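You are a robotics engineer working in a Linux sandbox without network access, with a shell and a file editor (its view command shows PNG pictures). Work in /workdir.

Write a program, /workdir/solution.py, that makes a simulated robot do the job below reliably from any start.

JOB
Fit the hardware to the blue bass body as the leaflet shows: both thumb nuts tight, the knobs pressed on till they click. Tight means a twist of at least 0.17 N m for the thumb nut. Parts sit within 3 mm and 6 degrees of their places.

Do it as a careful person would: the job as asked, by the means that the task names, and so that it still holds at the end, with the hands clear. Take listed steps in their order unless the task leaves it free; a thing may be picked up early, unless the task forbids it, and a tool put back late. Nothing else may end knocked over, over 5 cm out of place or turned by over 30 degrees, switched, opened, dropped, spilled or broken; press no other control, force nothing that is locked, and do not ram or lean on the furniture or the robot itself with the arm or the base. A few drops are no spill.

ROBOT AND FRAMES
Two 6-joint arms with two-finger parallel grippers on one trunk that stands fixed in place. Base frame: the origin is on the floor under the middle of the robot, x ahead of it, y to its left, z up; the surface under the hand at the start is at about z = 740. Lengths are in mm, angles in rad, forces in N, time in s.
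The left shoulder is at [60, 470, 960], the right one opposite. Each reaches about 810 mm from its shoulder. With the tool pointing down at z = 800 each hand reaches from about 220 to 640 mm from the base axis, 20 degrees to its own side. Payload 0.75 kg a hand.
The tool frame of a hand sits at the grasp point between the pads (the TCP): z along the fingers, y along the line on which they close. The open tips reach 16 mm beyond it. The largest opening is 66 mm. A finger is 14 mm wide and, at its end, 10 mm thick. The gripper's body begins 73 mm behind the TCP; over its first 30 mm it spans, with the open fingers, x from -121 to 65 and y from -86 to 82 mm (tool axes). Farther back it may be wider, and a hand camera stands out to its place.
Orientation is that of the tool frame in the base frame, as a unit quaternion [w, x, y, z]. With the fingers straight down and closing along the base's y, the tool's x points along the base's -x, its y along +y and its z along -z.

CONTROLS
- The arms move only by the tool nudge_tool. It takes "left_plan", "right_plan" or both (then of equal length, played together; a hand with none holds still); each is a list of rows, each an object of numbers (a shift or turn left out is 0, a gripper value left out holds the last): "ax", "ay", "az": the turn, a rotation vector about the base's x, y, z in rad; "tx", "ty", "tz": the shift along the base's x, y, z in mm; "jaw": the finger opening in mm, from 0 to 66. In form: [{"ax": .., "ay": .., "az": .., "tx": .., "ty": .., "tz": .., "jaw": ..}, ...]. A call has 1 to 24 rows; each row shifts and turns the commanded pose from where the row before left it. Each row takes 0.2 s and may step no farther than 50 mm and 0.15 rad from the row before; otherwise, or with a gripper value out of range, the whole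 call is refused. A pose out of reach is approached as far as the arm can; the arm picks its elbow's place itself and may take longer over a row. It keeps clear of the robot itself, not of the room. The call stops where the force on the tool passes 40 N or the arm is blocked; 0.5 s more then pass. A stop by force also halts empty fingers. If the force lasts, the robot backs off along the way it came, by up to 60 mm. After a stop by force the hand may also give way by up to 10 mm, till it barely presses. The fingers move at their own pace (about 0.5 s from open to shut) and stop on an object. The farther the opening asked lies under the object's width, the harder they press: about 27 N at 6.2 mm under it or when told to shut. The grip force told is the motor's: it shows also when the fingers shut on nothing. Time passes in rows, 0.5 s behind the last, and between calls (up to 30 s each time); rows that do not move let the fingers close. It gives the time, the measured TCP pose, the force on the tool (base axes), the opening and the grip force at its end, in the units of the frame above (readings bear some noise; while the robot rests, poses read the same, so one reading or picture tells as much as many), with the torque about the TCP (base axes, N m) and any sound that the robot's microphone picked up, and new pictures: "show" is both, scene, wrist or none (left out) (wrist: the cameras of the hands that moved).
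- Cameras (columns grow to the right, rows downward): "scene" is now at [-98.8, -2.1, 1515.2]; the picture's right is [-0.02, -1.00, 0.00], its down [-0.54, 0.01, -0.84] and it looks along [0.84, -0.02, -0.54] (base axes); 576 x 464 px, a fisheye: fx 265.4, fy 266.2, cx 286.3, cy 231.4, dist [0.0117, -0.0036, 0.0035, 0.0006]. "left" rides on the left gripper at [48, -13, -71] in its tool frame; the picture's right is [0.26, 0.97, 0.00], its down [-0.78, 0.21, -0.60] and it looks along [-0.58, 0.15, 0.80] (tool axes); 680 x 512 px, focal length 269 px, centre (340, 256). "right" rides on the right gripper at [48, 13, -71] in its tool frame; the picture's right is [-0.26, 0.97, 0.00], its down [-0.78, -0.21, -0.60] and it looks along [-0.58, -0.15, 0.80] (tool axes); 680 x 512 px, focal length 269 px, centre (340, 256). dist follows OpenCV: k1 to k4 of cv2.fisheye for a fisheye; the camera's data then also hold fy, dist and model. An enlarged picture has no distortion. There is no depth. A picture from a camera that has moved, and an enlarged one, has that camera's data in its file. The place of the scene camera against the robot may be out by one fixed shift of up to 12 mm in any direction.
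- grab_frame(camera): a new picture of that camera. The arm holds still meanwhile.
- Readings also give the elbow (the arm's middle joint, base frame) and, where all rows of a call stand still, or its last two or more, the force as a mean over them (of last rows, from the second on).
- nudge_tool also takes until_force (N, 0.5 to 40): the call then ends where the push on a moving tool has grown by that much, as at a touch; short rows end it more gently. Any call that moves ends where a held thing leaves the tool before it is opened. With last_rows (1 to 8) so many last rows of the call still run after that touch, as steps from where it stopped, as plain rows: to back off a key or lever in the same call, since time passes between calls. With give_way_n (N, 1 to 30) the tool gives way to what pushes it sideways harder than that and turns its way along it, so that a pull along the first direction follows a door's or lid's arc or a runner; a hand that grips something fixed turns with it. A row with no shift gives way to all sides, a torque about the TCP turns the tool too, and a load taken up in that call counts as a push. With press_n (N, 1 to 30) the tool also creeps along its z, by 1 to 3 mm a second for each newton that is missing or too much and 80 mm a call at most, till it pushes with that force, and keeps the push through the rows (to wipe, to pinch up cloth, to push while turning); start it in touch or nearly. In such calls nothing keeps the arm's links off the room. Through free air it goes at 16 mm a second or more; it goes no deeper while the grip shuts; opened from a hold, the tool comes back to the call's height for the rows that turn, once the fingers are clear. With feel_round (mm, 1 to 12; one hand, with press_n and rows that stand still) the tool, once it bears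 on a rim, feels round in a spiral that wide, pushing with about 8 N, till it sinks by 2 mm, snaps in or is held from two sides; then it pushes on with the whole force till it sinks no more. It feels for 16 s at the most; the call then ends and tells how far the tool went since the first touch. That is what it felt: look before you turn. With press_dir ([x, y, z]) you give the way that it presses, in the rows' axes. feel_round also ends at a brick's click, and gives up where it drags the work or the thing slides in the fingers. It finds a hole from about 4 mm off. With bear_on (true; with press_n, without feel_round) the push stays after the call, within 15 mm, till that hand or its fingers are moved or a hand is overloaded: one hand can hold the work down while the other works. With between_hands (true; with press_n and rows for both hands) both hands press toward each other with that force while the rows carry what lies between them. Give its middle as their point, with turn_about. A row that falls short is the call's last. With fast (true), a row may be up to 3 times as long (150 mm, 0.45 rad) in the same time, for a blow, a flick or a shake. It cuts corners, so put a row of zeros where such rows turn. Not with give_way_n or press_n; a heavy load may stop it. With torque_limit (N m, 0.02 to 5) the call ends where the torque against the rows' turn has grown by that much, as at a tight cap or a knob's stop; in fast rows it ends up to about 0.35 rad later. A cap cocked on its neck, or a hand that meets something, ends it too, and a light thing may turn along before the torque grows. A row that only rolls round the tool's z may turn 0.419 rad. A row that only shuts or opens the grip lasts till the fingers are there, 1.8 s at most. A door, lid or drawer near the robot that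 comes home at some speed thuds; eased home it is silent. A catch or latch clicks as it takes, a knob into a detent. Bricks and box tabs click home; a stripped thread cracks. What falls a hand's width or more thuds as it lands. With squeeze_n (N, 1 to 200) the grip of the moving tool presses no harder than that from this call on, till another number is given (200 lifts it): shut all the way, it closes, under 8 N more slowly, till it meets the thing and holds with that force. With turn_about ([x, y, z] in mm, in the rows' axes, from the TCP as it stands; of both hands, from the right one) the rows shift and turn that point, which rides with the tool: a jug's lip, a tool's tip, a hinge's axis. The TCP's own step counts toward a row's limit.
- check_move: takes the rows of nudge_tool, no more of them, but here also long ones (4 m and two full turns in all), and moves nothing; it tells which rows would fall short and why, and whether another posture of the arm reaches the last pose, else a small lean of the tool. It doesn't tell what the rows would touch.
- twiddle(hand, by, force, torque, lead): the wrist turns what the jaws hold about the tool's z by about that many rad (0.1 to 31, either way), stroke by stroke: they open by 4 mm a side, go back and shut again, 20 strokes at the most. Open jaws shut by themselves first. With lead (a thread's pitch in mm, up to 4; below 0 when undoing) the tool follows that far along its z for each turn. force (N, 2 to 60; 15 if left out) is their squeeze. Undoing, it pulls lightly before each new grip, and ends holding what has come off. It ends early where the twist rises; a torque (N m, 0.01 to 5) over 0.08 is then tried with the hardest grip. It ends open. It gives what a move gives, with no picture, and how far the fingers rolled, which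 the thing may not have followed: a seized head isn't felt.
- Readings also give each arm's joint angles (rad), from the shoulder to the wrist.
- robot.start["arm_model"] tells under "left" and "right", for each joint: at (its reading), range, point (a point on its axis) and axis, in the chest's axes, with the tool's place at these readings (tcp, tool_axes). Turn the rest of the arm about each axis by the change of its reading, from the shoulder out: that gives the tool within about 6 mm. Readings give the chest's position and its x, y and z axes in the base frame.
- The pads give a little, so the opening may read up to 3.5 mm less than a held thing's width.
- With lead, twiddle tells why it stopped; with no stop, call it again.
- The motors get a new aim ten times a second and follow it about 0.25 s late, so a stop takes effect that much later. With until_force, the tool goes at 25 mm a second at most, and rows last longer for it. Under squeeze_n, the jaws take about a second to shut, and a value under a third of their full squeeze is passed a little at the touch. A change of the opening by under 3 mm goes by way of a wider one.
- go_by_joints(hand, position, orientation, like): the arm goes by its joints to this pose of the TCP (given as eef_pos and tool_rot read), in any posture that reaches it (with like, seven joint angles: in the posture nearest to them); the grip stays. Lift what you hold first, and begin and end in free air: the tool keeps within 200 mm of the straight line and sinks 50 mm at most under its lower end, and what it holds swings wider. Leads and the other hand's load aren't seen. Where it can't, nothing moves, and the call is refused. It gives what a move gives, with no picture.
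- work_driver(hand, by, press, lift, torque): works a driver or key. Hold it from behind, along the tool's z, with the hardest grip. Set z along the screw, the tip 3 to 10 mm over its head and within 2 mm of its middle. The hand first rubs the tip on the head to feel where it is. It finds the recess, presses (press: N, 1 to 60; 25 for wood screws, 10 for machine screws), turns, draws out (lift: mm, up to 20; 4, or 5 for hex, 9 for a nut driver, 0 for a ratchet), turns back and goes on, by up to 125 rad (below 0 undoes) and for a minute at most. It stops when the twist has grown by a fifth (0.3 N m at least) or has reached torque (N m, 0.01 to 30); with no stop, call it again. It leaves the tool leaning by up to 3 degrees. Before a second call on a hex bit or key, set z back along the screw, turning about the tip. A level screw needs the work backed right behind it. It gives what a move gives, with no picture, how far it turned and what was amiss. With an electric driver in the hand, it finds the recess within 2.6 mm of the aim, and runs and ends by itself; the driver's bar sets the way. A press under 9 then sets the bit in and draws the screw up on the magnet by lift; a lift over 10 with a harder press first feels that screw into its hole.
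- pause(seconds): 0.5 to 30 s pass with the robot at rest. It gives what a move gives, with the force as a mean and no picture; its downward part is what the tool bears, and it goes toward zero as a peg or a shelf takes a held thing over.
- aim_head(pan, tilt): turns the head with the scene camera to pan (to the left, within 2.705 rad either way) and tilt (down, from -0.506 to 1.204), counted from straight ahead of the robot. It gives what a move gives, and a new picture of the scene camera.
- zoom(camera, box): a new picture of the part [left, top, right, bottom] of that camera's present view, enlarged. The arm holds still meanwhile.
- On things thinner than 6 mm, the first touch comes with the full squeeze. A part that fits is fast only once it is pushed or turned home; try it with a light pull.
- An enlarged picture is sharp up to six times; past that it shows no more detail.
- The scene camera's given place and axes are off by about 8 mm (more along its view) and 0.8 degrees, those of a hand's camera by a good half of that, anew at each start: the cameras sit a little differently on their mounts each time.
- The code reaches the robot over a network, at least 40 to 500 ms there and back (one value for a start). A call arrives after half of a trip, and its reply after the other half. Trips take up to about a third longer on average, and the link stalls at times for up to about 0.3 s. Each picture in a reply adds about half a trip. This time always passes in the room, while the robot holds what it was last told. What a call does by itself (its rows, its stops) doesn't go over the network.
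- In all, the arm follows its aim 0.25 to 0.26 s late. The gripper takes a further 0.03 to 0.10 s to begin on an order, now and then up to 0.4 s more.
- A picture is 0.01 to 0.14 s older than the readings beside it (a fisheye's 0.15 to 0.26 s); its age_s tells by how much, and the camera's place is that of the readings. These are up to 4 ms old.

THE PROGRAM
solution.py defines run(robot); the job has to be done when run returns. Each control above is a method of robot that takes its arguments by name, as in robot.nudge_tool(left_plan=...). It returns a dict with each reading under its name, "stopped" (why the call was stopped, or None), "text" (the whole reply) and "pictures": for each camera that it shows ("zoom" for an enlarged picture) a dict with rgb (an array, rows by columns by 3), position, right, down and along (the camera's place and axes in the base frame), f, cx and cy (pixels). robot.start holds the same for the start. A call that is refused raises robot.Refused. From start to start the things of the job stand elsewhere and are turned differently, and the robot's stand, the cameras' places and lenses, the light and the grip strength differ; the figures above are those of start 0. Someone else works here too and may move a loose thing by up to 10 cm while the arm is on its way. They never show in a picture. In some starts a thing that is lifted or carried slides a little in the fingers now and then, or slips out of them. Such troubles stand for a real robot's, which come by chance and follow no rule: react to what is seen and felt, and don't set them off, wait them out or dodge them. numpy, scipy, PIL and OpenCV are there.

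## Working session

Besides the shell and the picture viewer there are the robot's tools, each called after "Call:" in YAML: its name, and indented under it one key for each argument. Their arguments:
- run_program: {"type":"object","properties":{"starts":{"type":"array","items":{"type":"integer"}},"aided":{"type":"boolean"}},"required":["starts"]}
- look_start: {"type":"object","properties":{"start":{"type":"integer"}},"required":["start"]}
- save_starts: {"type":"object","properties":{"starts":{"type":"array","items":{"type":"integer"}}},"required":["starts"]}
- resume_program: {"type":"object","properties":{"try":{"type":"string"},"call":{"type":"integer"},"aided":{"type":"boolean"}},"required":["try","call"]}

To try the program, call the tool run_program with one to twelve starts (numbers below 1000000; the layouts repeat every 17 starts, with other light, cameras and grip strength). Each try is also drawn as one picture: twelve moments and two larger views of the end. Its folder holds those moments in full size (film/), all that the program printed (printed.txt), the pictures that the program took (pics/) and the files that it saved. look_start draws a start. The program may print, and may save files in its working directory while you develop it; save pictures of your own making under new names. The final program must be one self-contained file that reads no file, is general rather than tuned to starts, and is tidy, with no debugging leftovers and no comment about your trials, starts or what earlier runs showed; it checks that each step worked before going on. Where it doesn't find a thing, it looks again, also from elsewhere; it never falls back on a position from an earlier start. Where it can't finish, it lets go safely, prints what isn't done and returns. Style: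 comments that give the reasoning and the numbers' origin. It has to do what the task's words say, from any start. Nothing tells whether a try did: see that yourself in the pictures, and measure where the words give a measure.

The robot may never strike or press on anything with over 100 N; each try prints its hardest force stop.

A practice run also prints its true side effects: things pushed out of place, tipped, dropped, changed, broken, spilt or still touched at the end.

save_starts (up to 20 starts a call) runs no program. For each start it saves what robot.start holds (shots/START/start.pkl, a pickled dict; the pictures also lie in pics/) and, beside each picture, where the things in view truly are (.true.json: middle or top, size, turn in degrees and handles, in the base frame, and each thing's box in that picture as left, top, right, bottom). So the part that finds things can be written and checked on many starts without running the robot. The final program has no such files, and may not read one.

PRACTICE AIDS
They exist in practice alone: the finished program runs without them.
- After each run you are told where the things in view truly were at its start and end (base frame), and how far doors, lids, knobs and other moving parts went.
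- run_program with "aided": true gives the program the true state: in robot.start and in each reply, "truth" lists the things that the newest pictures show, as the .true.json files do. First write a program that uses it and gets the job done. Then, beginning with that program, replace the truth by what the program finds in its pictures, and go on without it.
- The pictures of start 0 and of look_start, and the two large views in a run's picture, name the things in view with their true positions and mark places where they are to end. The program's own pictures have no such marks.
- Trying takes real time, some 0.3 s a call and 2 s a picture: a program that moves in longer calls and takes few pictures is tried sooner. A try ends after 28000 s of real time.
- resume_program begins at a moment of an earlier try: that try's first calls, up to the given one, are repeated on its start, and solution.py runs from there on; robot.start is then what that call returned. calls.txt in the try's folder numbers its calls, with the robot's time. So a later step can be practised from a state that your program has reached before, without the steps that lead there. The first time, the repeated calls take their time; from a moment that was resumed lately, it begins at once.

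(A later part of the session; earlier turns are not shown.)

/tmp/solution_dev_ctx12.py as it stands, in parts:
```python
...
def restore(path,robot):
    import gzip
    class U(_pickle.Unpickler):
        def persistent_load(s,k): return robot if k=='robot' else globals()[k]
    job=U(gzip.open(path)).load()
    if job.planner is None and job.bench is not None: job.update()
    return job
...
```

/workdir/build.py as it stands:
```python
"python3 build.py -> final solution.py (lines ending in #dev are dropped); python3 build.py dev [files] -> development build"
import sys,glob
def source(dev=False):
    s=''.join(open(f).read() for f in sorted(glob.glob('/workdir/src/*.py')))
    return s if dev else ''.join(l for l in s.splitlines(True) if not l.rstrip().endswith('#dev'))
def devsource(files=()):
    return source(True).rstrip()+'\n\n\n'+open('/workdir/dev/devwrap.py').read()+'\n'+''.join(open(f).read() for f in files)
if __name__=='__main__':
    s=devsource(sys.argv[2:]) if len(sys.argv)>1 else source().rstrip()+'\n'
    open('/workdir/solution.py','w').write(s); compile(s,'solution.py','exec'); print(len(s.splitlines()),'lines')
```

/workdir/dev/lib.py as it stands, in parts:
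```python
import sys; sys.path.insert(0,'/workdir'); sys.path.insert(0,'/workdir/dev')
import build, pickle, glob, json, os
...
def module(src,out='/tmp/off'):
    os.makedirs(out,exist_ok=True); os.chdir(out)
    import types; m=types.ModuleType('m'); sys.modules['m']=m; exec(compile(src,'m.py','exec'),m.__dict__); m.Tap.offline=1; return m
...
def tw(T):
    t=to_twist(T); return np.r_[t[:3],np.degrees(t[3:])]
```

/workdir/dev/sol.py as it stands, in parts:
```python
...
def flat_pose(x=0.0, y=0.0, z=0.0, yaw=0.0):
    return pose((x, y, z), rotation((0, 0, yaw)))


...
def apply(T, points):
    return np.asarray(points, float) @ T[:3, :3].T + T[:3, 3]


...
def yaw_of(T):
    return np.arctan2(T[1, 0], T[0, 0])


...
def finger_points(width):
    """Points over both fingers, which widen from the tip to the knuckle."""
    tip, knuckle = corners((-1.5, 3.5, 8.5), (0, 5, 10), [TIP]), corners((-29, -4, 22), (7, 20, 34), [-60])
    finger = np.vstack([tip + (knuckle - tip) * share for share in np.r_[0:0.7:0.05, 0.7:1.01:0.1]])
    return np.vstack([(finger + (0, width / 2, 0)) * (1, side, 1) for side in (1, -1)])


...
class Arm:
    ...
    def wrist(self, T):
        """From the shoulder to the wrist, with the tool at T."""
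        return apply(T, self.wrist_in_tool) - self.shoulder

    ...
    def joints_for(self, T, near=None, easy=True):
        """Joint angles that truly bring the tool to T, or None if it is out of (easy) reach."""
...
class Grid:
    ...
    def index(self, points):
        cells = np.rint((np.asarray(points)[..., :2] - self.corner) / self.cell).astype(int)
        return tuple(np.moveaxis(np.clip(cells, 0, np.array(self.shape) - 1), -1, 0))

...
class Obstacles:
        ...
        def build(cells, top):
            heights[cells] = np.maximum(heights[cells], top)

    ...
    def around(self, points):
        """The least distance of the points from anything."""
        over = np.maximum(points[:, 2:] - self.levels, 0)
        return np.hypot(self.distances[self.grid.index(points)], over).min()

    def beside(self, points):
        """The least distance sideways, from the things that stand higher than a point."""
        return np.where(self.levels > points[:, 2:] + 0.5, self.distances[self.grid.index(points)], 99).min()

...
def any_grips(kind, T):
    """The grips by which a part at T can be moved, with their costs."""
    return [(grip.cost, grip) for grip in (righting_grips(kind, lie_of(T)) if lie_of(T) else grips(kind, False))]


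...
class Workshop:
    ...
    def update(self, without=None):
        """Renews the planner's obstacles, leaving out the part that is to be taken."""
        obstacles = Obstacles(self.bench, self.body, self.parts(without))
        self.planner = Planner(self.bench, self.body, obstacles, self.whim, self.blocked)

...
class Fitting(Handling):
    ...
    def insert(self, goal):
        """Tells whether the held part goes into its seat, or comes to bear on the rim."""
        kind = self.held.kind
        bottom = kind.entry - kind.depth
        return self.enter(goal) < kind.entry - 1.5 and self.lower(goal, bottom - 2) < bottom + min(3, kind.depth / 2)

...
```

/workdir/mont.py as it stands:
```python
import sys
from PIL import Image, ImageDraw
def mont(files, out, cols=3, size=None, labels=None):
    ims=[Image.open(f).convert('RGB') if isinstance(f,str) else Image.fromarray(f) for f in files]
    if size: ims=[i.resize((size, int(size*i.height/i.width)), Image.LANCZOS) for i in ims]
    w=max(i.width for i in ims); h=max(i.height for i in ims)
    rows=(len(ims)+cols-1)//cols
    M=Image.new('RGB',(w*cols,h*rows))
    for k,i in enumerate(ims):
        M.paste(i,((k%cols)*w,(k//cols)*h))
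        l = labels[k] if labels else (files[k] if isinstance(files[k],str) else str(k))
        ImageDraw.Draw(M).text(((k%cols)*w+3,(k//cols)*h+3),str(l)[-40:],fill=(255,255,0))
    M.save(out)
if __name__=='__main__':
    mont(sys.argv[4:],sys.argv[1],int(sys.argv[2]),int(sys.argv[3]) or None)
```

```bash
cd /workdir && python3 mont.py pics/m.png 2 680 runs/033_start108/pics/614_zoom.png runs/033_start108/pics/616_zoom.png runs/033_start108/pics/618_zoom.png runs/033_start108/pics/612_right.png; ls runs/029_start91/ckpt | tr '\n' ' '; cat src/82_search.py
```

```text
0103.pkl 0118.pkl 0134.pkl 0170.pkl 0253.pkl 0268.pkl 0272.pkl 0293.pkl 0374.pkl 0420.pkl 0441.pkl 0480.pkl 0494.pkl 0529.pkl 0545.pkl 0583.pkl 0599.pkl 0643.pkl 0660.pkl 0704.pkl 0718.pkl 0752.pkl 0766.pkl 0781.pkl 0796.pkl 0810.pkl 0831.pkl 0850.pkl 0863.pkl 0907.pkl 0915.pkl 0933.pkl 0970.pkl 

# ---------------------------------------------------------------------------
# Finding a part again that has been dropped or moved
# ---------------------------------------------------------------------------

SCAN = 54.0  # a part is looked for this far to either side of where it is thought to be


class Searching(Workshop):
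    def __init__(self, robot):
        super().__init__(robot)
        self.reference = []  # the overview from before a part was last reached for
        self.last_seen = []  # the points at which a part was lost sight of

    def overview(self):
        """Two views of the body and the bench beside it, always from the same postures."""
        arm, views = self.rig.right, []
        for station in (0, -1):
            self.travel(arm, self.waiting_pose(arm, station))
            views.append(self.rig.look(arm))
        return views

    def height_at(self, kind, point):
        """The height of the middle of a part that lies about there."""
        return self.planner.obstacles.floor(point + ring(0, 0, 0, 8)) + kind.middle[2]

    def changes(self, kind):
        """The points at which the overview has changed by about the size of such a part."""
        grid, level, found = self.bench.grid, self.body[2, 3], []
        for pair in zip(self.reference, self.overview()):
            before, after = (np.log(grid.seen(view, view.smooth, level) + 12) for view in pair)
            both = np.all([ndimage.binary_erosion(grid.seen(view, view.open, level), iterations=2) for view in pair], 0)
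            both &= np.linalg.norm(grid.xy - pair[1].camera[:2, 3], axis=2) < 420
            after -= np.median((after - before)[both], 0)
            # The two views differ by a few millimetres, so a cell is compared with its neighbours too.
            step = np.maximum(after - ndimage.maximum_filter(before, (3, 3, 1)),
                              ndimage.minimum_filter(before, (3, 3, 1)) - after)
            changed = ndimage.binary_opening(both & (step.max(2) > 0.15), np.ones((2, 2)))
            labels, count = ndimage.label(ndimage.binary_dilation(changed, iterations=2))
            for k in range(1, count + 1):
                xy = grid.xy[changed & (labels == k)]
                share = len(xy) * grid.cell ** 2 / kind.size[:2].prod()
                point = Spot(xy, level, None).middle
                pixel = pair[1].project(point)[0]
                for _ in range(2):
                    point = pair[1].on_level(pixel, self.height_at(kind, point))
                known = any(abs(point - other)[:2].max() < 20 for other in self.last_seen)
                if share > 0.12 and self.bench.margin(point) > 8 and not known:
                    found.append((abs(np.log(share)), point))
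            drawdiff(pair, step, changed)  #dev
        note("changes", [(round(float(c), 2), p.round()) for c, p in found])  #dev
        return [point for _, point in sorted(found, key=lambda pair: pair[0])]

    def views_of(self, kind, point):
        """Enlarged views of the place round a point, from up to three sides."""
        arm, radius = self.nearer_arm(point), np.linalg.norm(kind.size) / 2
        poses = list(itertools.islice(self.planner.viewpoints(arm, point, 165 + radius), 14))
        sights, views = [], []
        for _ in poses[:3]:
            T = max(poses, key=lambda T: min([np.linalg.norm(T[:3, :3] @ GAZE - sight) for sight in sights] or [0]))
            sights.append(T[:3, :3] @ GAZE)
            self.travel(arm, T)
            views.append(self.rig.look(arm, point + ring(0, 0, 0, radius), SCAN))
        keep("locate", kind, point, views, self)  #dev
        return views

    def scan(self, kind, lie, point, view):
        """Slides and turns the edges of a part that lies so over the view, round a point. Gives
        the four poses that match best, none of them near a better one."""
        radius = np.linalg.norm(kind.size) / 2
        step = 1.5 + 0.05 * radius
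        edges = edge_map(view, 0.6 * step * view.f / view.project(point)[1])
        # The outline of a small part changes with the line of sight, so it is drawn anew for each patch.
        strips = np.array_split(np.arange(-SCAN, SCAN + 1, step), round(7 / step))
        patches = [corners(xs, ys, [0]) for xs in strips for ys in strips]
        turns, found, best = kind.turns if lie in (0, 5) else 1, [], []
        for yaw in np.arange(0, 2 * np.pi / turns, 1.4 * step / radius) if turns else [0]:
            lying = flat_pose(*point[:2], 0, yaw) @ kind.resting(LIES[lie])
            under = apply(lying, kind.points[::len(kind.points) // 12])
            for shifts in patches:
                shifts[:, 2] = self.planner.obstacles.floor(under + shifts[:, None])
                scores = slide(view, edges, kind.shape, lying, shifts)
                found.append((scores.max(), pose(shifts[scores.argmax()]) @ lying))
        for _, T in sorted(found, key=lambda option: -option[0]):
            if len(best) < 4 and all(abs(apply(T - other, kind.points)).max() > 3 * step for other in best):
                best.append(T)
        return best

    def match(self, kind, point, views):
        """Tries every way that such a part may lie near a point. Gives the best match: the edge
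        samples found less those missed, their share, the pose."""
        lies = [0, 1, 5] + [2] * (kind.turns == 1) + [3] * (kind is SADDLE)
        guesses = [T for view in views[:2] for lie in lies for T in self.scan(kind, lie, point, view)]
        trials = self.rank(kind, views, guesses, (2 + 0.03 * kind.size[0], 4, 6, 6))
        # A wrong way up often finds the outline sooner than the right one, which has more to
        # match. So the best of each way gets a second go, and so does the winner, turned over.
        turns = np.pi * np.array([(1, 0, 0), (0, 1, 0), (0, 0, 1), (0.5, 0, 0), (-0.5, 0, 0)])
        guesses = list({lie_of(T): T for _, _, T in trials[::-1]}.values())
        for doubt in ((4, 5, 5, 5), (1.5, 2, 2, 2)):
            guesses += [trials[0][2] @ turn_about(kind.middle, turn) for turn in turns]
            trials = self.rank(kind, views, guesses, doubt)[:4]
            guesses = [T for _, _, T in trials]
        found, missed, T = trials[0]
        note("located", kind.name, found, missed, "lie", lie_of(T), tw(T), [(a - b, lie_of(c)) for a, b, c in trials[1:]])  #dev
        for k, view in enumerate(views): draw(Fit([view], kind.shape, T, spread(.7, .5)), [view], "locate%d" % k)  #dev
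        return found - missed, found / (found + missed + 10), Fit(views, kind.shape, T, kind.doubt(T, 1, 2, 1, 1)).T

    @staticmethod
    def rank(kind, views, guesses, doubt):
        """Fits the guesses to one view after another, as the camera's place errs by a millimetre
        in each. Gives the edge samples found and missed, and the pose, of the best ones."""
        trials = [(0, 0, T, kind.doubt(T, *doubt)) for T in guesses]
        for view in views:
            fits = [(Fit([view], kind.shape, T, cov), found, missed) for found, missed, T, cov in trials]
            trials = [(found + fit.count, missed + fit.missed, fit.T, fit.cov + kind.doubt(fit.T, 1, 1, 1, 1))
                      for fit, found, missed in fits]
            trials = sorted(trials, key=lambda trial: trial[1] - trial[0])[:12]
        return [trial[:3] for trial in trials]

    def settled(self, kind, T):
        """A part that is seen about flat on the bench or on the body's face is taken to lie just so."""
        up = (T @ inverse(LIES[lie_of(T)]))[:3, 2]
        flat = turn_about(apply(T, kind.middle), np.cross(up, (0, 0, 1))) @ T
        rise = min(np.array([self.bench.level, self.body[2, 3]]) - apply(flat, kind.points)[:, 2].min(), key=abs)
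        return raised(flat, rise) if lean_of(T) < 4 and abs(rise) < 3.5 else T

    def credible(self, kind, T):
        """Whether a part can lie at T: over the bench, not in the air and not inside something."""
        middle = apply(T, kind.middle)
        lowest = self.planner.obstacles.floor(apply(T, kind.points), 30)
        return self.bench.margin(middle) > 4 and lowest < middle[2] < self.body[2, 3] + 45

    def pick_out(self, kind, points):
        """Looks round some points for a part of this kind that isn't known yet; notes the best
        match. Where the part is, about 0.8 of its edges are found; where it isn't, seldom over 0.6."""
        known = [T for other, T in self.parts() if other is kind]
        points, visited, matches = iter(points), [], []
        while len(visited) < 7 and (point := next(points, None)) is not None:
            point = np.r_[point[:2], self.height_at(kind, point)]
            views = [] if any(abs(point - other)[:2].max() < 20 for other in visited) else self.views_of(kind, point)
            if not views:
                continue
            visited.append(point)
            for view, T, piece in itertools.product(views, known, kind.shape.pieces):
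                view.hide(apply(T, piece), 6)
            score, support, T = self.match(kind, point, views)
            if self.credible(kind, T):
                if support > 0.62:
                    matches.append((support, T))
                if support > 0.5:  # what lay at the rim of the views is worth a look of its own
                    points = itertools.chain([apply(T, kind.middle)], points)
                if support > 0.75 and score > 60:
                    break
        if matches:
            self.adopt(Part(kind, self.settled(kind, max(matches, key=lambda match: match[0])[1])))
        return bool(matches)

    def leads(self, kind):
        yield self.last_seen[0]
        yield from self.changes(kind)[:3]
        yield from self.last_seen[1:]

    def search(self, kind):
        """Looks where the part was last and where things have changed; then at what stands on
        the bench, the new things first; then all over the body."""
        self.update()
        found = self.last_seen and self.pick_out(kind, self.leads(kind))
        if not found:
            earlier = self.bench
            self.survey(RANDOM.uniform(-25, 25, 2) * (self.whim > 1))
            spots = [spot for spot in self.bench.spots if spot.unlike(kind) < 3]
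            spots.sort(key=lambda spot: spot.unlike(kind) + self.whim * RANDOM.random())
            found = self.pick_out(kind, self.bench.newcomers(earlier, kind)[:2] + [spot.middle for spot in spots])
        if not found and self.whim > 0:
            points = apply(self.body, corners((-100, 0, 100), (-85, 10, 105, 200), [0]))
            found = self.pick_out(kind, RANDOM.permutation(points))
        if not found:
            raise Trouble(f"no {kind.name} is to be found")
        self.last_seen = []
```

View /workdir/pics/m.png

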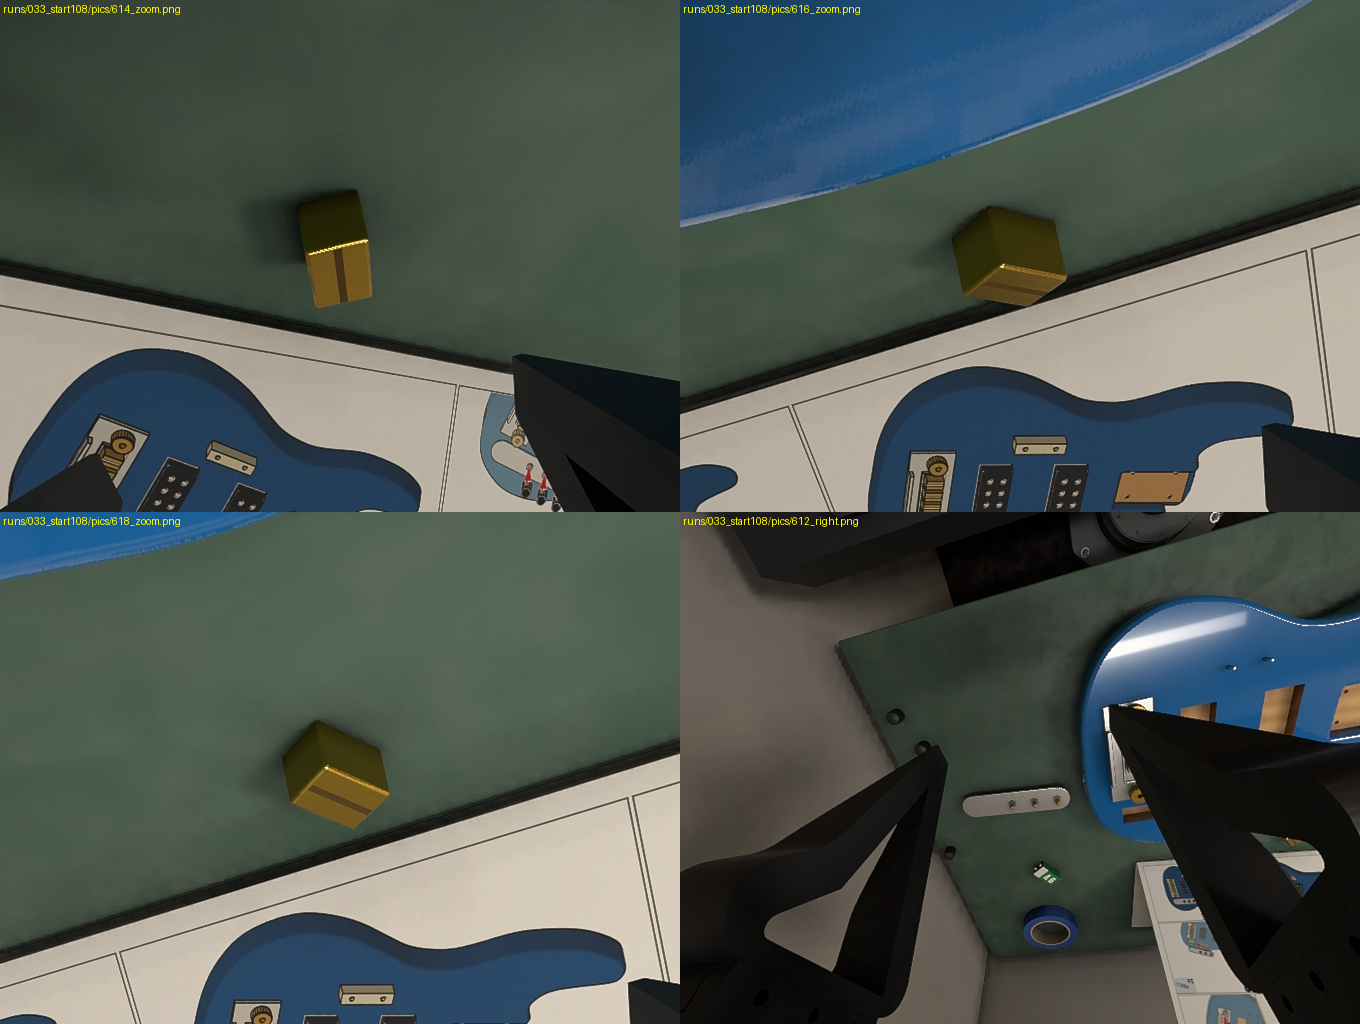

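```bash
cd /workdir && cat src/55_bench.py | sed -n 95,232p; grep -n "HAND\b" src/40_arm.py | head -3; sed -n 1,60p src/40_arm.py
```

```text
class Bench:
    """Wherever a view shows the bench's own colour, nothing stands in the line of sight. So
    several views carve out the free space, and what is left are the things, of whatever sort."""

    LEVELS = [0, 8, 16, 22, 28, 34, 45, 60, 80, 110, 140, 170, 200, 250]
    UNKNOWN = 400.0
    WALL_GAP = 15.0  # the bench stands about 20 mm off the walls

    def __init__(self, views, body, known):
        self.grid = grid = Grid(2.0)
        self.level = body[2, 3] - BODY_HEIGHT
        from_body = grid.distance(grid.polygon(apply(body, BODY_OUTLINE), False))
        colours = [self.relative_colours(view, views, (from_body > 20) & (from_body < 120)) for view in views]
        masks = [self.bare(view, colour) for view, colour in zip(views, colours)]
        free = [sum(grid.seen(view, mask, self.level + z) for view, mask in zip(views, masks)) > 0 for z in self.LEVELS]
        self.top = grid.polygon(grid.xy[self.largest(free[0])])
        self.inland = grid.distance(~self.top)
        standing = ~free[1] & (self.inland > 7) & (from_body > 6)
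        tallest = self.tallest(standing)
        self.loose = np.select([seen | (tallest <= z) for seen, z in zip(free, self.LEVELS)], self.LEVELS, self.UNKNOWN)
        front = np.cumsum(self.top, 0) == 0  # between the bench and the robot, which keeps clear of itself
        self.loose[(grid.distance(self.top) > self.WALL_GAP) & ~(front & self.top.any(0))] = self.UNKNOWN
        for points in known:
            near = grid.distance(grid.polygon(points)) < 8
            self.loose[near], standing[near] = 0, False
        labels, count = ndimage.label(ndimage.binary_opening(standing, np.ones((4, 4))))
        tops = [grid.seen(view, np.dstack([colour, view.open]), self.level + 15)
                for view, colour in zip(views, colours)]
        self.spots = [Spot(grid.xy[labels == k], self.level, self.colour_at(tops, labels == k))
                      for k in range(1, count + 1) if (labels == k).sum() * grid.cell ** 2 < 12000]

    def tallest(self, standing):
        """Bounds the heights where no view shows the bench behind a thing. Nothing stands
        over 3.5 times as high as it is wide, and what is over 130 mm wide and long is a
        leaflet: a tent card, which leans back by 28 degrees and so rises less than 2.2 in 1."""
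        inside = self.grid.distance(~standing)
        labels, count = ndimage.label(standing)
        half_widths = np.r_[0, ndimage.maximum(inside, labels, np.arange(1, count + 1))]
        cards = half_widths[labels] > 65
        behind_foot = ndimage.maximum_filter1d(np.cumsum(cards, 0) * self.grid.cell, 41, axis=1)
        return np.where(cards, 2.2 * behind_foot, 7 * ndimage.maximum_filter(inside, 25) * standing)

    @staticmethod
    def largest(cells):
        labels = ndimage.label(cells)[0]
        return labels == 1 + np.bincount(labels.ravel())[1:].argmax()

    def relative_colours(self, view, views, round_body):
        """Red tint, blue tint and brightness against the bench as this camera renders it."""
        seen = functools.partial(self.grid.seen, z=self.level)
        bench = np.vstack([seen(other, other.smooth)[round_body & (seen(other, other.open) > 0)]
                           for other in views if other.arm is view.arm])
        soft = cv2.GaussianBlur(view.smooth, (0, 0), 0.8)
        tints = [own - np.median(usual) for own, usual in zip(tint(soft), tint(bench))]
        return np.dstack(tints + [view.smooth.mean(2) / np.median(bench.mean(1))]).astype(np.float32)

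    @staticmethod
    def bare(view, colour):
        """The pixels that show the bench. Grey things are 0.15 less green than it is; gloss
        takes up to 0.07 off it, and shadows up to two thirds of its brightness."""
        red, blue, brightness = np.moveaxis(colour, -1, 0)
        like = (abs((red + blue) / 2 + 0.02) < 0.1) & (abs(red - blue) < 0.15)
        like &= (brightness > 0.33) & (brightness < 1.8) & (view.open > 0)
        # A flat line of sight would turn a small error of the camera's pose into a large one.
        pixels, eye = np.dstack(np.meshgrid(*map(np.arange, like.shape[::-1]))), view.camera[:3, 3]
        steep = np.linalg.norm(view.on_level(pixels, BENCH) - eye, axis=2) < 2 * (eye[2] - BENCH)
        labels = ndimage.label(ndimage.binary_opening(like & steep, np.ones((5, 5))))[0]
        large = (labels > 0) & (np.bincount(labels.ravel())[labels] > 400)
        return ndimage.binary_erosion(large, np.ones((3, 3))).astype(np.uint8)

    @staticmethod
    def colour_at(tops, cells):
        core = ndimage.binary_erosion(cells, iterations=2)
        samples = np.vstack([top[core if core.any() else cells] for top in tops])
        red, blue, brightness = samples[samples[:, 3] >= samples[:, 3].max(), :3].T
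        if np.percentile(red - blue, 75) > 0.5:  # quartiles, as glare bleaches a thing in some of the views
            return "brass"
        return "dark" if np.percentile(brightness, 25) < 1.0 and np.median(red + blue) > 0 else "light"

    def margin(self, points):
        """How far the points stay inside the bench's edge."""
        return self.inland[self.grid.index(points)].min()

    def newcomers(self, earlier, kind):
        """The points at which something stands that an earlier map hasn't, those first that are
        most like such a part in size. That finds it even where it touches another thing."""
        new = (self.loose > 8) & (self.inland > 7) & (self.grid.distance(earlier.loose > 8) > 4)
        labels, count = ndimage.label(ndimage.binary_opening(new, np.ones((4, 4))))
        cells = [self.grid.xy[labels == k] for k in range(1, count + 1)]
        cells.sort(key=lambda xy: abs(np.log(len(xy) * self.grid.cell ** 2 / kind.size[:2].prod())))
        return [np.r_[xy.mean(0), self.level] for xy in cells]

    def take(self, points):
        """Forgets the spot of a part that is now known by its shape, with what it hid."""
        from_part = self.grid.distance(self.grid.polygon(points))
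        for spot in [spot for spot in self.spots if from_part[self.grid.index(spot.xy)].min() == 0]:
            self.spots.remove(spot)
            self.loose[(self.grid.distance(self.grid.polygon(spot.xy)) < 9) & (from_part < 45)] = 0


class Obstacles:
    """Heights of, and distances from, all that stands about: the unknown things, the body
    with its pockets and pegs, the known parts as (kind, pose), and the robot itself."""

    def __init__(self, bench, body, parts):
        grid = self.grid = bench.grid
        heights = np.full(grid.shape, bench.level)

        def build(cells, top):
            heights[cells] = np.maximum(heights[cells], top)

        build(grid.distance(grid.polygon(apply(body, BODY_OUTLINE), False)) < 2.5, body[2, 3])
        for pocket in POCKETS + [NECK_POCKET]:
            heights[grid.polygon(apply(body, pocket_corners(pocket, -2)))] = body[2, 3] - pocket[4]
        pieces = [apply(body, turned([(3, 0), (3, 12.4)], x, y, 8)) for x, y in PEGS]
        for piece in pieces + [apply(T, piece) for kind, T in parts for piece in kind.shape.pieces]:
            build(grid.polygon(piece), bench.level + 2 * np.ceil((piece[:, 2].max() - bench.level) / 2 - 0.2))
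        self.ground = heights.copy()
        heights = np.maximum(heights, bench.loose + bench.level)
        # The robot refuses poses at its platform and round its shoulders (found with check_move).
        build(grid.xy[..., 0] < 195, 850)
        build(np.hypot(grid.xy[..., 0] - 60, abs(grid.xy[..., 1]) - 470) < 115, 1060)
        self.levels = np.unique(heights)
        self.distances = np.stack([grid.distance(heights >= z) for z in self.levels], -1)

    def around(self, points):
        """The least distance of the points from anything."""
        over = np.maximum(points[:, 2:] - self.levels, 0)
        return np.hypot(self.distances[self.grid.index(points)], over).min()

    def beside(self, points):
        """The least distance sideways, from the things that stand higher than a point."""
        return np.where(self.levels > points[:, 2:] + 0.5, self.distances[self.grid.index(points)], 99).min()

    def floor(self, points, percentile=70):
        """The height at which something over these points would lie, as a rule. The unknown
        things don't count, as it may be one of them."""
        return np.percentile(self.ground[self.grid.index(points)], percentile, axis=-1)

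# ---------------------------------------------------------------------------
# One arm: kinematics, calibration and motion
# ---------------------------------------------------------------------------

JOINTS = [0, 1, 3, 4, 5, 6]  # the readings list seven joints, of which the third is fixed
TCP = np.zeros(3)


class Arm:
    """Joint angles are always those of the readings. The arm truly stands at these plus
    `offsets`, and its camera sits at `mount` in the tool's frame; both are calibrated."""

    SCATTER = np.array([0.6, 2.0, 1.2, 0.6, 0.6, 0.6]) / 1000  # of where each joint stops; measured in free air

    def __init__(self, side, start):
        self.side = side
        model = start["arm_model"][side]
        chest = np.array(start["chest position"], float)
        self.rest = np.array(model["at"])[JOINTS]
        self.limits = np.array(model["range"])[JOINTS]
        self.pivots = np.array(model["point"])[JOINTS] + chest
        self.axes = unit(np.array(model["axis"])[JOINTS])
        u, _, vt = np.linalg.svd(np.array(model["tool_axes"]).T)
        self.rest_tool = pose(np.array(model["tcp"]) + chest, u @ vt)
        self.shoulder = self.pivots[1]
        self.length = np.linalg.norm(self.pivots[[2, 4]] - self.pivots[[1, 2]], axis=1).sum()
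        self.wrist_in_tool = apply(inverse(self.rest_tool), self.pivots[4])
        self.offsets = np.zeros(6)
        self.read(start)
        self.given_mount = inverse(self.chain(self.q)[0]) @ picture_pose(start["pictures"][side])
        self.mount = self.given_mount
        self.rebase()

    def chain(self, q):
        """The tool's pose by the model, and each joint's axis and a point on it."""
        R, t = np.eye(3), np.zeros(3)
        axes, pivots = np.empty((6, 3)), np.empty((6, 3))
        for j in range(6):
            axes[j], pivots[j] = R @ self.axes[j], R @ self.pivots[j] + t
            R = R @ rotation(self.axes[j] * (q[j] - self.rest[j]))
            t = pivots[j] - R @ self.pivots[j]
        return pose(t, R) @ self.rest_tool, axes, pivots

    def jacobian(self, q):
        T, axes, pivots = self.chain(q)
        return T, np.vstack([np.cross(axes, T[:3, 3] - pivots).T, axes.T])

    def tool(self, q=None):
        """Where the tool truly is."""
        return self.chain((self.q if q is None else q) + self.offsets)[0]

    def converge(self, T, q):
        """Joint angles of the plain model for the pose T, or None (Newton's method)."""
        for _ in range(40):
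            now, J = self.jacobian(q)
            error = np.r_[T[:3, 3] - now[:3, 3], rotation_vector(T[:3, :3] @ now[:3, :3].T)]
            if abs(error[:3]).max() < 0.005 and abs(error[3:]).max() < 3e-5:
                return q
            step = np.linalg.lstsq(J, error, rcond=None)[0]
```

```bash
cd /workdir && sed -n 60,150p src/40_arm.py; cat src/80_job.py
```

```text
            step = np.linalg.lstsq(J, error, rcond=None)[0]
            q = q + step * min(1, 0.5 / abs(step).max())
            q[2] = max(q[2], 0.3)  # the elbow stays up
        return None

    def wrist(self, T):
        """From the shoulder to the wrist, with the tool at T."""
        return apply(T, self.wrist_in_tool) - self.shoulder

    def may_reach(self, T):
        return np.linalg.norm(self.wrist(T)) < 0.99 * self.length

    def joints_for(self, T, near=None, easy=True):
        """Joint angles that truly bring the tool to T, or None if it is out of (easy) reach."""
        wrist = self.wrist(T)
        if np.linalg.norm(wrist) > (0.985 if easy else 0.997) * self.length:
            return None
        if near is None:
            rest = self.pivots[4] - self.shoulder
            swing = wrap(np.arctan2(wrist[1], wrist[0]) - np.arctan2(rest[1], rest[0]))
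            near = np.array([self.rest[0] + swing * self.axes[0, 2], 0.4, 1.4, 0, 1.2, self.rest[5]])
            now, axes, _ = self.chain(near)
            across = T[:3, 1] - axes[5] * (T[:3, 1] @ axes[5])
            near[5] += np.arctan2(np.cross(now[:3, 1], across) @ axes[5], now[:3, 1] @ across)
        q = self.converge(T, near + self.offsets)
        if q is None:
            return None
        q = wrap(q - self.offsets)
        # Clear of the joints' ends, and of the straight wrist, where two joints line up. The
        # shoulder's end is what limits the reach at the bench, so less is given away there.
        margin = np.array([0.25, 0.06, 0.25, 0.25, 0.17, 0.25]) * (1 if easy else 0.25)
        inside = (q > self.limits[:, 0] + margin).all() and (q < self.limits[:, 1] - margin).all()
        return q if inside and q[4] > 0.15 + margin[4] and abs(q[3]) < 1.6 - margin[3] else None

    def read(self, reply):
        """Takes in a reply. The joint readings are rounded to 0.001 rad (0.5 mm at the
        tool), so they are sharpened with the tool's position, which comes to 0.1 mm."""
        q = np.array(reply[self.side + "_joint angles"])[JOINTS]
        T, J = self.jacobian(q)
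        axes = quaternion_axes(reply[self.side + "_tool_rot"])
        error = np.r_[reply[self.side + "_eef_pos"] - T[:3, 3], rotation_vector(axes @ T[:3, :3].T)]
        weight = np.repeat([1 / 0.05, 1 / 0.0007], 3)
        rows = np.vstack([J * weight[:, None], np.eye(6) / 0.0004])
        self.q = q + np.linalg.lstsq(rows, np.r_[error * weight, np.zeros(6)], rcond=None)[0]
        self.width = reply[self.side + "_gripper_width"]
        self.grip = reply[self.side + "_grasp_force"]  #dev

    def joints_at(self, picture):
        """The joint angles at which a picture was taken, from its camera's stated pose."""
        q = self.converge(picture_pose(picture) @ inverse(self.given_mount), self.q)
        return self.q if q is None else q

    def friction(self, q):
        """How far each joint trails its command (rad); measured in free air. The shoulder's
        share grows with the load on it, so with the tool's distance."""
        reach = np.linalg.norm(self.chain(q)[2][4, :2] - self.shoulder[:2])
        return np.array([1.9, 3 + 0.0245 * reach, 5.5, 2.1, 2.5, 1.9]) / 1000

    def sag(self, q):
        """The twist by which the command must lead the tool to make up for the weight of the
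        arm and the hand; fitted to moves in free air."""
        T, _, pivots = self.chain(q)
        reach, height = (pivots[4] - self.shoulder) * (1, 1, 0), pivots[4, 2] - self.shoulder[2]
        shift = (0.0096 - 5e-5 * height) * reach + (0, 0, 0.046 * np.linalg.norm(reach))
        lever = T[:3, :3] @ (0.0084, 0, 0.009) + 5.3e-5 * reach
        return np.r_[shift, np.cross(lever, (0, 0, 1))]

    def rebase(self):
        """At the start and after a stop, the robot's command is the one that holds the arm still.
        It is not told, so `bias` takes up the error of this guess: a shift in the base's axes
        and a turn in the tool's, which is how the rows carry it along."""
        self.bias, self.lessons = np.zeros(6), 0
        self.command = self.chain(self.q + self.lag(self.q))[0]

    def lag(self, q):
        """How far the command must lie ahead of each joint for it to feel no pull."""
        T, J = self.jacobian(q)
        return np.linalg.solve(J, self.sag(q) + np.r_[self.bias[:3], T[:3, :3] @ self.bias[3:]])

    def lead(self):
        """How much farther ahead than that the command lies now."""
        slack = self.q + self.lag(self.q)
        commanded = self.converge(self.command, slack)
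        return np.zeros(6) if commanded is None else commanded - slack

    def learn_lag(self, before):
        """A joint that has just moved rests at the rim of its friction, give or take 5 mrad;
        so `bias` is averaged over some eight moves."""
        moved = self.q - before
        surprise = (self.lead() - np.sign(moved) * self.friction(self.q)) * (abs(moved) > 0.002)
        self.lessons += 1


# ---------------------------------------------------------------------------
# Getting to know the bench, and finding the parts on it
# ---------------------------------------------------------------------------

class Part:
    """A part that lies about at T or, once it has an arm and a grip, lies at T in that hand."""

    def __init__(self, kind, T):
        self.kind, self.T = kind, T
        self.arm = self.grip = None

    def points(self):
        return apply(self.T, self.kind.points)

    def middle(self):
        return apply(self.T, self.kind.middle)


class Workshop:
    """What is known of the bench, the body and the parts, and the ways to look at them."""

    # Poses for the survey: x, distance from the middle line, heading toward the arm's own
    # side, tilt. They keep the hand between the shoulders, where no wall can stand, and well
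    # above all that stands on the bench. The last is where the arm waits.
    SURVEY = [(300, 110, 0, -10), (440, 130, -20, 5), (530, 260, -30, 5), (530, 420, 0, 0),
              (430, 440, 90, -10), (400, 440, -90, -15), (310, 400, 0, -10)]
    SURVEY_HEIGHT = 280.0

    def __init__(self, robot):
        self.rig = Rig(robot)
        self.seats, self.loose, self.held = leaflet(), [], None
        self.body = self.bench = self.planner = None
        self.whim, self.blocked, self.mapped = 0.0, [], False

    def waiting_pose(self, arm, station=-1):
        x, y, heading, tilt = self.SURVEY[station]
        side = np.sign(arm.shoulder[1])
        return pose((x, side * y, BENCH + self.SURVEY_HEIGHT), tool_axes(side * np.radians(heading), np.radians(tilt)))

    def park(self, arm):
        if self.planner is None:
            self.rig.follow(arm, [arm.joints_for(self.waiting_pose(arm))], OPEN)
        elif np.linalg.norm(arm.tool()[:3, 3] - self.waiting_pose(arm)[:3, 3]) > 40:
            self.travel(arm, self.waiting_pose(arm))

    def survey(self, shift=(0, 0)):
        """Looks over the whole bench with both hands and maps it anew."""
        views = []
        for arm in self.rig.arms:
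            self.park(arm)
        for arm in self.rig.arms:
            for station in range(len(self.SURVEY)):
                q = arm.joints_for(flat_pose(*shift) @ self.waiting_pose(arm, station), easy=False)
                if q is not None:
                    self.rig.follow(arm, [q], OPEN)
                    views.append(self.rig.look(arm))
        body, agreement = find_body([view for view in views if view.arm is self.rig.right], BENCH + BODY_HEIGHT)
        note("body", tw(body), agreement)  #dev
        if agreement < 0.3:
            raise Trouble("the body is not in sight")
        if self.body is None:
            self.calibrate(body)
            for view in views:
                view.camera = view.arm.tool(view.q) @ view.arm.mount
                self.rig.hide_fingers(view.arm, view)
        elif not self.mapped:
            self.body = raised(body, self.body[2, 3] - body[2, 3])
        self.bench, self.mapped = Bench(views, self.body, [part.points() for part in self.loose]), True
        self.update()
        drawmap(self.bench)  #dev

    def calibrate(self, body):
        calibration, pockets = Calibration(self.rig.arms, body), Shape(marks=[pocket_edges(p) for p in POCKETS])
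        for arm in self.rig.arms[::-1]:
            stations, seen, jaws = self.stations(arm, calibration.body, pockets), 0, [30, OPEN]
            while stations and (seen < 6 or jaws and seen < 12):
                # The nearest view comes first, then always the one that tells most.
                telling = [(seen > 0) * np.linalg.slogdet(calibration.uncertainty(arm, q))[1] - 6 * np.log(distance)
                           for q, distance in stations]
                q, distance = stations.pop(int(np.argmax(telling)))
                self.rig.follow(arm, [q], OPEN)
                cov = calibration.uncertainty(arm, arm.q)
                margin = 15 + 2 * np.sqrt(cov.diagonal().max())
                view = self.rig.look(arm, apply(calibration.body, pockets.points), margin)
                fit = Fit([view], pockets, calibration.body, cov)
                note("body", len(stations), distance, fit.support, fit.count, tw(inverse(calibration.body) @ fit.T)); draw(fit, [view], "body")  #dev
                if fit.support > 0.75 and fit.count > 100:
                    calibration.add(arm, view.q, view.camera, fit)
                    seen += 1
                if jaws and self.sight_fingers(arm, jaws[0], calibration):
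                    jaws.pop(0)
            self.park(arm)
            note("offsets", np.degrees(arm.offsets), tw(inverse(arm.given_mount) @ arm.mount), calibration.body[:3, 3])  #dev
            if seen < 4 or len(jaws) > 1:
                raise Trouble("the cameras can't be calibrated")
        self.body = calibration.body

    def sight_fingers(self, arm, jaw, calibration):
        """The fingertips tell where the camera sits, if they stand out from what is behind them."""
        if jaw != OPEN:
            self.rig.set_jaw(arm, jaw)
        fingers = finger_edges(arm.width)
        view = self.rig.look(arm, apply(arm.tool(), fingers.points), 8, mask=False)
        view.camera = arm.mount
        fit = Fit([view], fingers, np.eye(4), calibration.uncertainty(arm, None))
        note("finger", fit.support, tw(fit.T)); draw(fit, [view], "finger")  #dev
        if fit.support > 0.9:
            calibration.add(arm, None, view.camera, fit)
        return fit.support > 0.9

    def stations(self, arm, body, pockets):
        """Postures over the near side of the bench that have most of the pockets in sight."""
        view, found = View(self.rig.lenses[arm.side], arm.mount), []
        self.rig.hide_fingers(arm, view)
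        points = apply(body, pockets.points[::4])
        bearing = np.arctan2(*(points.mean(0) - arm.shoulder)[1::-1])
        for swing, reach, height in corners((-0.3, 0, 0.3), (330, 440, 540), (130, 220)):
            position = apply(flat_pose(*arm.shoulder[:2], body[2, 3], bearing + swing), (reach, 0, height))
            if position[0] > points[:, 0].mean() + 40 or abs(position[1]) > 450:
                continue
            for turn, tilt, _ in np.radians(corners((0, 45, -45, 90, -90, 140, -140), (-20, 5, 30, 45), [0])):
                T = pose(position, tool_axes(bearing + turn, tilt))
                q = arm.joints_for(T) if view.shows(apply(inverse(T), points)).mean() > 0.75 else None
                if q is not None:
                    found.append((q, np.linalg.norm(apply(T, arm.mount[:3, 3]) - points.mean(0))))
        return found

    def fitted(self):
        return [seat for seat in self.seats if seat.part is not None]

    def parts(self, without=None):
        """The kinds and poses of the parts that are known to lie about or on the body."""
        loose = [(part.kind, part.T) for part in self.loose if part is not without]
        return loose + [(seat.kind, self.body @ seat.part) for seat in self.fitted()]

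    def update(self, without=None):
        """Renews the planner's obstacles, leaving out the part that is to be taken."""
        obstacles = Obstacles(self.bench, self.body, self.parts(without))
        self.planner = Planner(self.bench, self.body, obstacles, self.whim, self.blocked)

    def travel(self, arm, T):
        """Takes the hand to T, open unless it holds a part, while the other arm waits aside."""
        for other in self.rig.arms:
            if other is not arm and not np.allclose(T, self.waiting_pose(arm)):
                self.park(other)
        holding = self.held is not None and self.held.arm is arm
        points = [HAND, finger_points(arm.width), self.held.points()] if holding else [HAND, finger_points(OPEN)]
        self.rig.follow(arm, self.planner.route(arm, T, np.vstack(points)), None if holding else OPEN)

    def nearer_arm(self, point):
        """The right arm does the fitting, so it is preferred by 100 mm."""
        left, right = (np.linalg.norm(point[:2] - arm.shoulder[:2]) for arm in self.rig.arms)
        return self.rig.arms[int(right - 100 < left)]

    def lacking(self):
        """The kinds of which more are still to be fitted than are known to lie about."""
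        wanted, known = [seat.kind for seat in self.seats if seat.part is None], [part.kind for part in self.loose]
        return [kind for kind in dict.fromkeys(wanted) if wanted.count(kind) > known.count(kind)]

    def take_stock(self):
        """Has a close look at the spots that may be parts, the fair matches first."""
        waiting = sorted(self.bench.spots, key=lambda spot: spot.middle[1])
        for limit in (1.0, 1.8):
            for spot in list(waiting):
                if any(spot.unlike(kind) < limit for kind in self.lacking()):
                    waiting.remove(spot)
                    with contextlib.suppress(Trouble):  # what is missed here is searched for when its turn comes
                        self.inspect(spot, [kind for kind in self.lacking() if spot.unlike(kind) < 3])

    def inspect(self, spot, kinds):
        """Notes the part on a spot, if it is of one of these kinds and stands upright."""
        arm, length = self.nearer_arm(spot.middle), max(kind.size[0] for kind in kinds)
        T = next(self.planner.viewpoints(arm, spot.middle, 150 + 0.5 * length), None)
        if T is None:
            return
        self.travel(arm, T)
        view = self.rig.look(arm, spot.middle + turned([(length / 2, 0), (length / 2, 20)]), 12)
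        fits = []
        for kind in kinds:
            # The footprint of a small part tells little about its turn.
            turns = {SADDLE: range(0, 180, 30), BATTERY: (0, 25, -25, 180, 205, 155)}.get(kind)
            for turn in np.radians(turns or (0, 180)[:1 + (kind.turns == 1)]):
                guess = flat_pose(*spot.middle, spot.yaw + turn) @ kind.resting(np.eye(4))
                fits.append((Fit([view], kind.shape, guess, kind.doubt(guess, 6, 1.5, 0.5, 10 if turns else 5)), kind))
        fit, kind = max(fits, key=lambda pair: pair[0].support)
        note("inspect", kind.name, arm.side, "%.1f" % spot.unlike(kind), {k.name: round(max(float(f.support) for f, j in fits if j is k), 2) for k in kinds}, fit.count, tw(fit.T)); draw(fit, [view], "inspect_" + kind.name)  #dev
        if fit.support > 0.6:
            self.adopt(Part(kind, flat_pose(*fit.T[:2, 3], spot.middle[2], yaw_of(fit.T))))

    def adopt(self, part):
        self.bench.take(part.points())
        self.loose.append(part)
        self.update()

    @staticmethod
    def convincing(fit):
        return fit.support > 0.5 and fit.count > 20

    @staticmethod
    def likelier(near, far):
        """Of two fits, the one that was allowed farther from the guess has to explain clearly more."""
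        return far if far.support > near.support + 0.08 and far.count > near.count + 5 else near

    def held_pieces(self, arm):
        return [apply(arm.tool() @ self.held.T, piece) for piece in self.held.kind.shape.pieces] if self.held else []

    def landmarks(self):
        """The body as it looks by now: its empty pockets and the parts fitted so far."""
        taken = [seat.pose()[:2, 3] for seat in self.seats if seat.filled]
        marks = [pocket_edges(pocket) for pocket in POCKETS
                 if not any(np.allclose(xy, pocket[:2], atol=5) for xy in taken)]
        pieces, screens = [], []
        for seat in self.seats:
            if seat.part is not None and seat.kind in (PICKUP, REST):
                marks.append(moved(seat.part, seat.kind.shape.marks))
            if seat.filled:
                outlined = seat.part is not None and seat.kind in (REST, PLATE)
                (pieces if outlined else screens).extend(apply(seat.known(), piece) for piece in seat.kind.shape.pieces)
        return Shape(pieces, marks, 2.5, screens)

    def outlooks(self, arm, target, distance, count):
        """Some viewpoints for a place on the body. If they can, they have its landmarks in sight too,
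        for without these the camera's place is known to 2 mm only."""
        landmarks = self.landmarks()

        def oriented(T):
            view = View(self.rig.lenses[arm.side], T @ arm.mount)
            self.rig.hide_fingers(arm, view)
            return len(landmarks.edges(view, self.body)) > 80

        poses = list(itertools.islice(self.planner.viewpoints(arm, target, distance), 3 * count))
        if not poses:
            raise Trouble("it can't be looked at")
        return (list(filter(oriented, poses)) or poses)[:count]

    def sight_body(self, arm):
        """Finds the body anew from where the hand is. That follows any shift of it, and takes
        up what the calibration has left of the arm's errors in this posture."""
        view, landmarks = self.rig.look(arm), self.landmarks()
        for piece in self.held_pieces(arm) + [part.points() for part in self.loose]:
            view.hide(piece, 4)
        if len(landmarks.edges(view, self.body)) < 40:
            return self.body
        for cov in (spread((1.5, 1.5, 0.8), (0.25, 0.25, 0.5)), spread((8, 8, 0.8), (0.25, 0.25, 3))):
            fit = Fit([view], landmarks, self.body, cov)
            note("landmarks", fit.support, fit.count, tw(inverse(self.body) @ fit.T), "sd", deg6(np.sqrt(np.diag(fit.cov)))); draw(fit, [view], "landmarks")  #dev
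            if fit.support > 0.6:
                self.body = flat_pose(*fit.T[:2, 3], self.body[2, 3], yaw_of(fit.T))
                return fit.T
        self.mapped = False
        raise Trouble("the body is not where it was")

    def seat_view(self, arm, body, seat):
        """An enlarged view of a seat, in the body's frame, with the parts round it masked."""
        T = body @ seat.pose()
        view = self.rig.look(arm, apply(T, seat.kind.points), 10)
        others = [apply(body @ other.part, piece)
                  for other in self.fitted() if other is not seat for piece in other.kind.shape.pieces]
        higher = [piece for piece in others if piece[:, 2].max() > apply(T, seat.kind.middle)[2]]
        for piece in higher + self.held_pieces(arm):
            view.hide(piece, 2)
        view.camera = inverse(body) @ view.camera
        return view

    @staticmethod
    def fit_seated(views, kind, guess, doubt):
        """Fits a part in its seat, of which nothing shows from 4 mm under the body's face down."""
        shape = Shape(kind.shape.pieces, [kind.shape.marks], kind.shape.step, floor=-guess[2, 3] - 4)
        fit = Fit(views, shape, guess, kind.doubt(guess, *doubt))
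        note("seated", kind.name, fit.support, fit.count, tw(inverse(guess) @ fit.T), "sd", deg6(np.sqrt(np.diag(fit.cov)))); draw(fit, views, "seat_" + kind.name)  #dev
        return fit

    def sight_fitted(self, arm, body, seat, doubt):
        """Finds a fitted part anew from where the hand is."""
        return self.fit_seated([self.seat_view(arm, body, seat)], seat.kind, seat.part, doubt)
```

```bash
cd /workdir && grep -n "^HAND" -B8 -A22 src/*.py | cut -d- -f3- | cut -c1-130 | head -50; cat > dev/t120.py <<'E'
import sys; sys.path.insert(0,'/workdir/dev')
from lib import *
m=module(build.devsource([])); os.chdir('/workdir')
J=m.restore('/workdir/runs/029_start91/ckpt/0374.pkl',None)
J.loose=[p for p in J.loose if p.kind is not m.SADDLE]; J.update()
P=m.flat_pose(661,-45,J.bench.level,np.radians(32))
print('body',tw(J.body),J.bench.level)
g=J.bench.grid; pl=J.planner; ob=pl.obstacles
print('heights along x at y=-45', [(x,int(max(J.bench.loose[g.index(np.array([[x,-45.,0]]))][0],ob.ground[g.index(np.array([[x,-45.,0]]))][0]-J.bench.level))) for x in range(580,800,10)])
for arm in J.rig.arms:
    rows=[]
    for c,gr in m.any_grips(m.SADDLE,P):
        T=P@gr.start
        hand=ob.around(m.apply(T,m.HAND)); fi=ob.beside(m.apply(T,m.finger_points(gr.opening)))
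        r=np.linalg.norm(arm.wrist(T))/arm.length
        q=arm.joints_for(T); q2=arm.joints_for(T,easy=False)
        rows.append((r,hand,fi,q is not None,q2 is not None,np.degrees(gr.tilt),np.degrees(m.yaw_of(T)),T[2,3]-J.bench.level))
    rows=np.array(rows); ok=rows[(rows[:,1]>0)&(rows[:,2]>0)]
    print(arm.side,len(rows),'clear',len(ok),'reach',rows[:,3].sum(),rows[:,4].sum()); print(ok[np.argsort(ok[:,0])][:6]); 
    r=rows[rows[:,4]>0]; print(r[np.argsort(-r[:,1])][:4])
print(J.rig.right.length,J.rig.right.limits.T,J.rig.right.wrist_in_tool)
E
python3 -W ignore dev/t120.py
```

```text
def lattice(xs, ys, zs, step=11.0):
    """Points that cover the faces of a box."""
    points = corners(*[np.linspace(a, b, int(np.ceil((b - a) / step)) + 1) for a, b in (xs, ys, zs)])
    return points[((points == points.min(0)) | (points == points.max(0))).any(1)]


# The hand in the tool's frame: the fingers' rail, the two cameras, the arm of the big one, the wrist.
86, 86), (-102, -73)), lattice((38, 66), (-27, 27), (-92, -62)),
                  lattice((-121, -58), (-28, 28), (-145, -90)), lattice((-70, -20), (-14, 14), (-130, -98)),
                  lattice((-32, 28), (-30, 30), (-200, -98), 20)])
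PAD = np.array([3.5, 0, TIP])  # the middle of the fingertips, which are 10 mm wide there


def finger_points(width):
    """Points over both fingers, which widen from the tip to the knuckle."""
    tip, knuckle = corners((-1.5, 3.5, 8.5), (0, 5, 10), [TIP]), corners((-29, -4, 22), (7, 20, 34), [-60])
    finger = np.vstack([tip + (knuckle - tip) * share for share in np.r_[0:0.7:0.05, 0.7:1.01:0.1]])
    return np.vstack([(finger + (0, width / 2, 0)) * (1, side, 1) for side in (1, -1)])


# The body's frame: the origin is on its face, amid the pocket of the rear pickup; x points
# across the strings to the controls, y toward the neck. The pockets are those of the two
# pickups, the controls and the battery: x, y, size in x, size in y, depth.
POCKETS = [(0, 0, 90.5, 39.6, 12.3), (0, 90, 90.5, 39.6, 12.3),
           (100, 8, 25.55, 95.4, 19.2), (100, -69.6, 27.85, 50.85, 19.2)]
NECK_POCKET = (0, 192, 64, 80, 16)
BODY_HEIGHT = 42.0
BODY_OUTLINE = np.array([
    (0, -140), (50, -140), (100, -131), (135, -105), (155, -70), (162, -30), (158, 5), (140, 50), (118, 92),
    (111, 122), (118, 165), (127, 208), (122, 240), (108, 252), (94, 240), (82, 206), (65, 194), (48, 202),
body [ 438.64 -220.99  781.54    0.      0.     -1.25] 739.544215728477
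heights along x at y=-45 [(580, 0), (590, 0), (600, 0), (610, 0), (620, 0), (630, 0), (640, 0), (650, 0), (660, 0), (670, 0), (680, 0), (690, 0), (700, 0), (710, 45), (720, 60), (730, 80), (740, 110), (750, 140), (760, 170), (770, 170), (780, 200), (790, 250)]
left 2100 clear 502 reach 0.0 0.0
[[  1.09   0.95  22.     0.     0.    40.   137.    30.22]
 [  1.09  18.39  22.     0.     0.    40.   122.    25.72]
 [  1.09  15.93  22.     0.     0.    40.   122.    23.22]
 [  1.1    6.81  24.39   0.     0.   -35.   -43.    21.97]
 [  1.1    5.88  24.39   0.     0.   -35.   -43.    19.47]
 [  1.1   16.    20.     0.     0.    40.   122.    30.22]]
[]
right 2100 clear 502 reach 0.0 0.0
[[   0.99    7.27   25.97    0.      0.     40.   -133.     25.72]
 [   0.99    6.21   25.97    0.      0.     40.   -133.     23.22]
 [   1.      2.21   26.      0.      0.     40.   -148.     30.22]
 [   1.      2.     25.97    0.      0.     40.   -148.     25.72]
 [   1.      1.61   25.58    0.      0.     40.   -148.     23.22]
 [   1.     15.09   20.39    0.      0.     40.   -133.     30.22]]
[]
605.7617490570565 [[-3.05 -1.82  0.03 -3.05 -1.83 -3.05]
 [ 3.05  1.22  3.11  3.05  2.2   3.05]] [  -0.1    -0.06 -199.83]
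```

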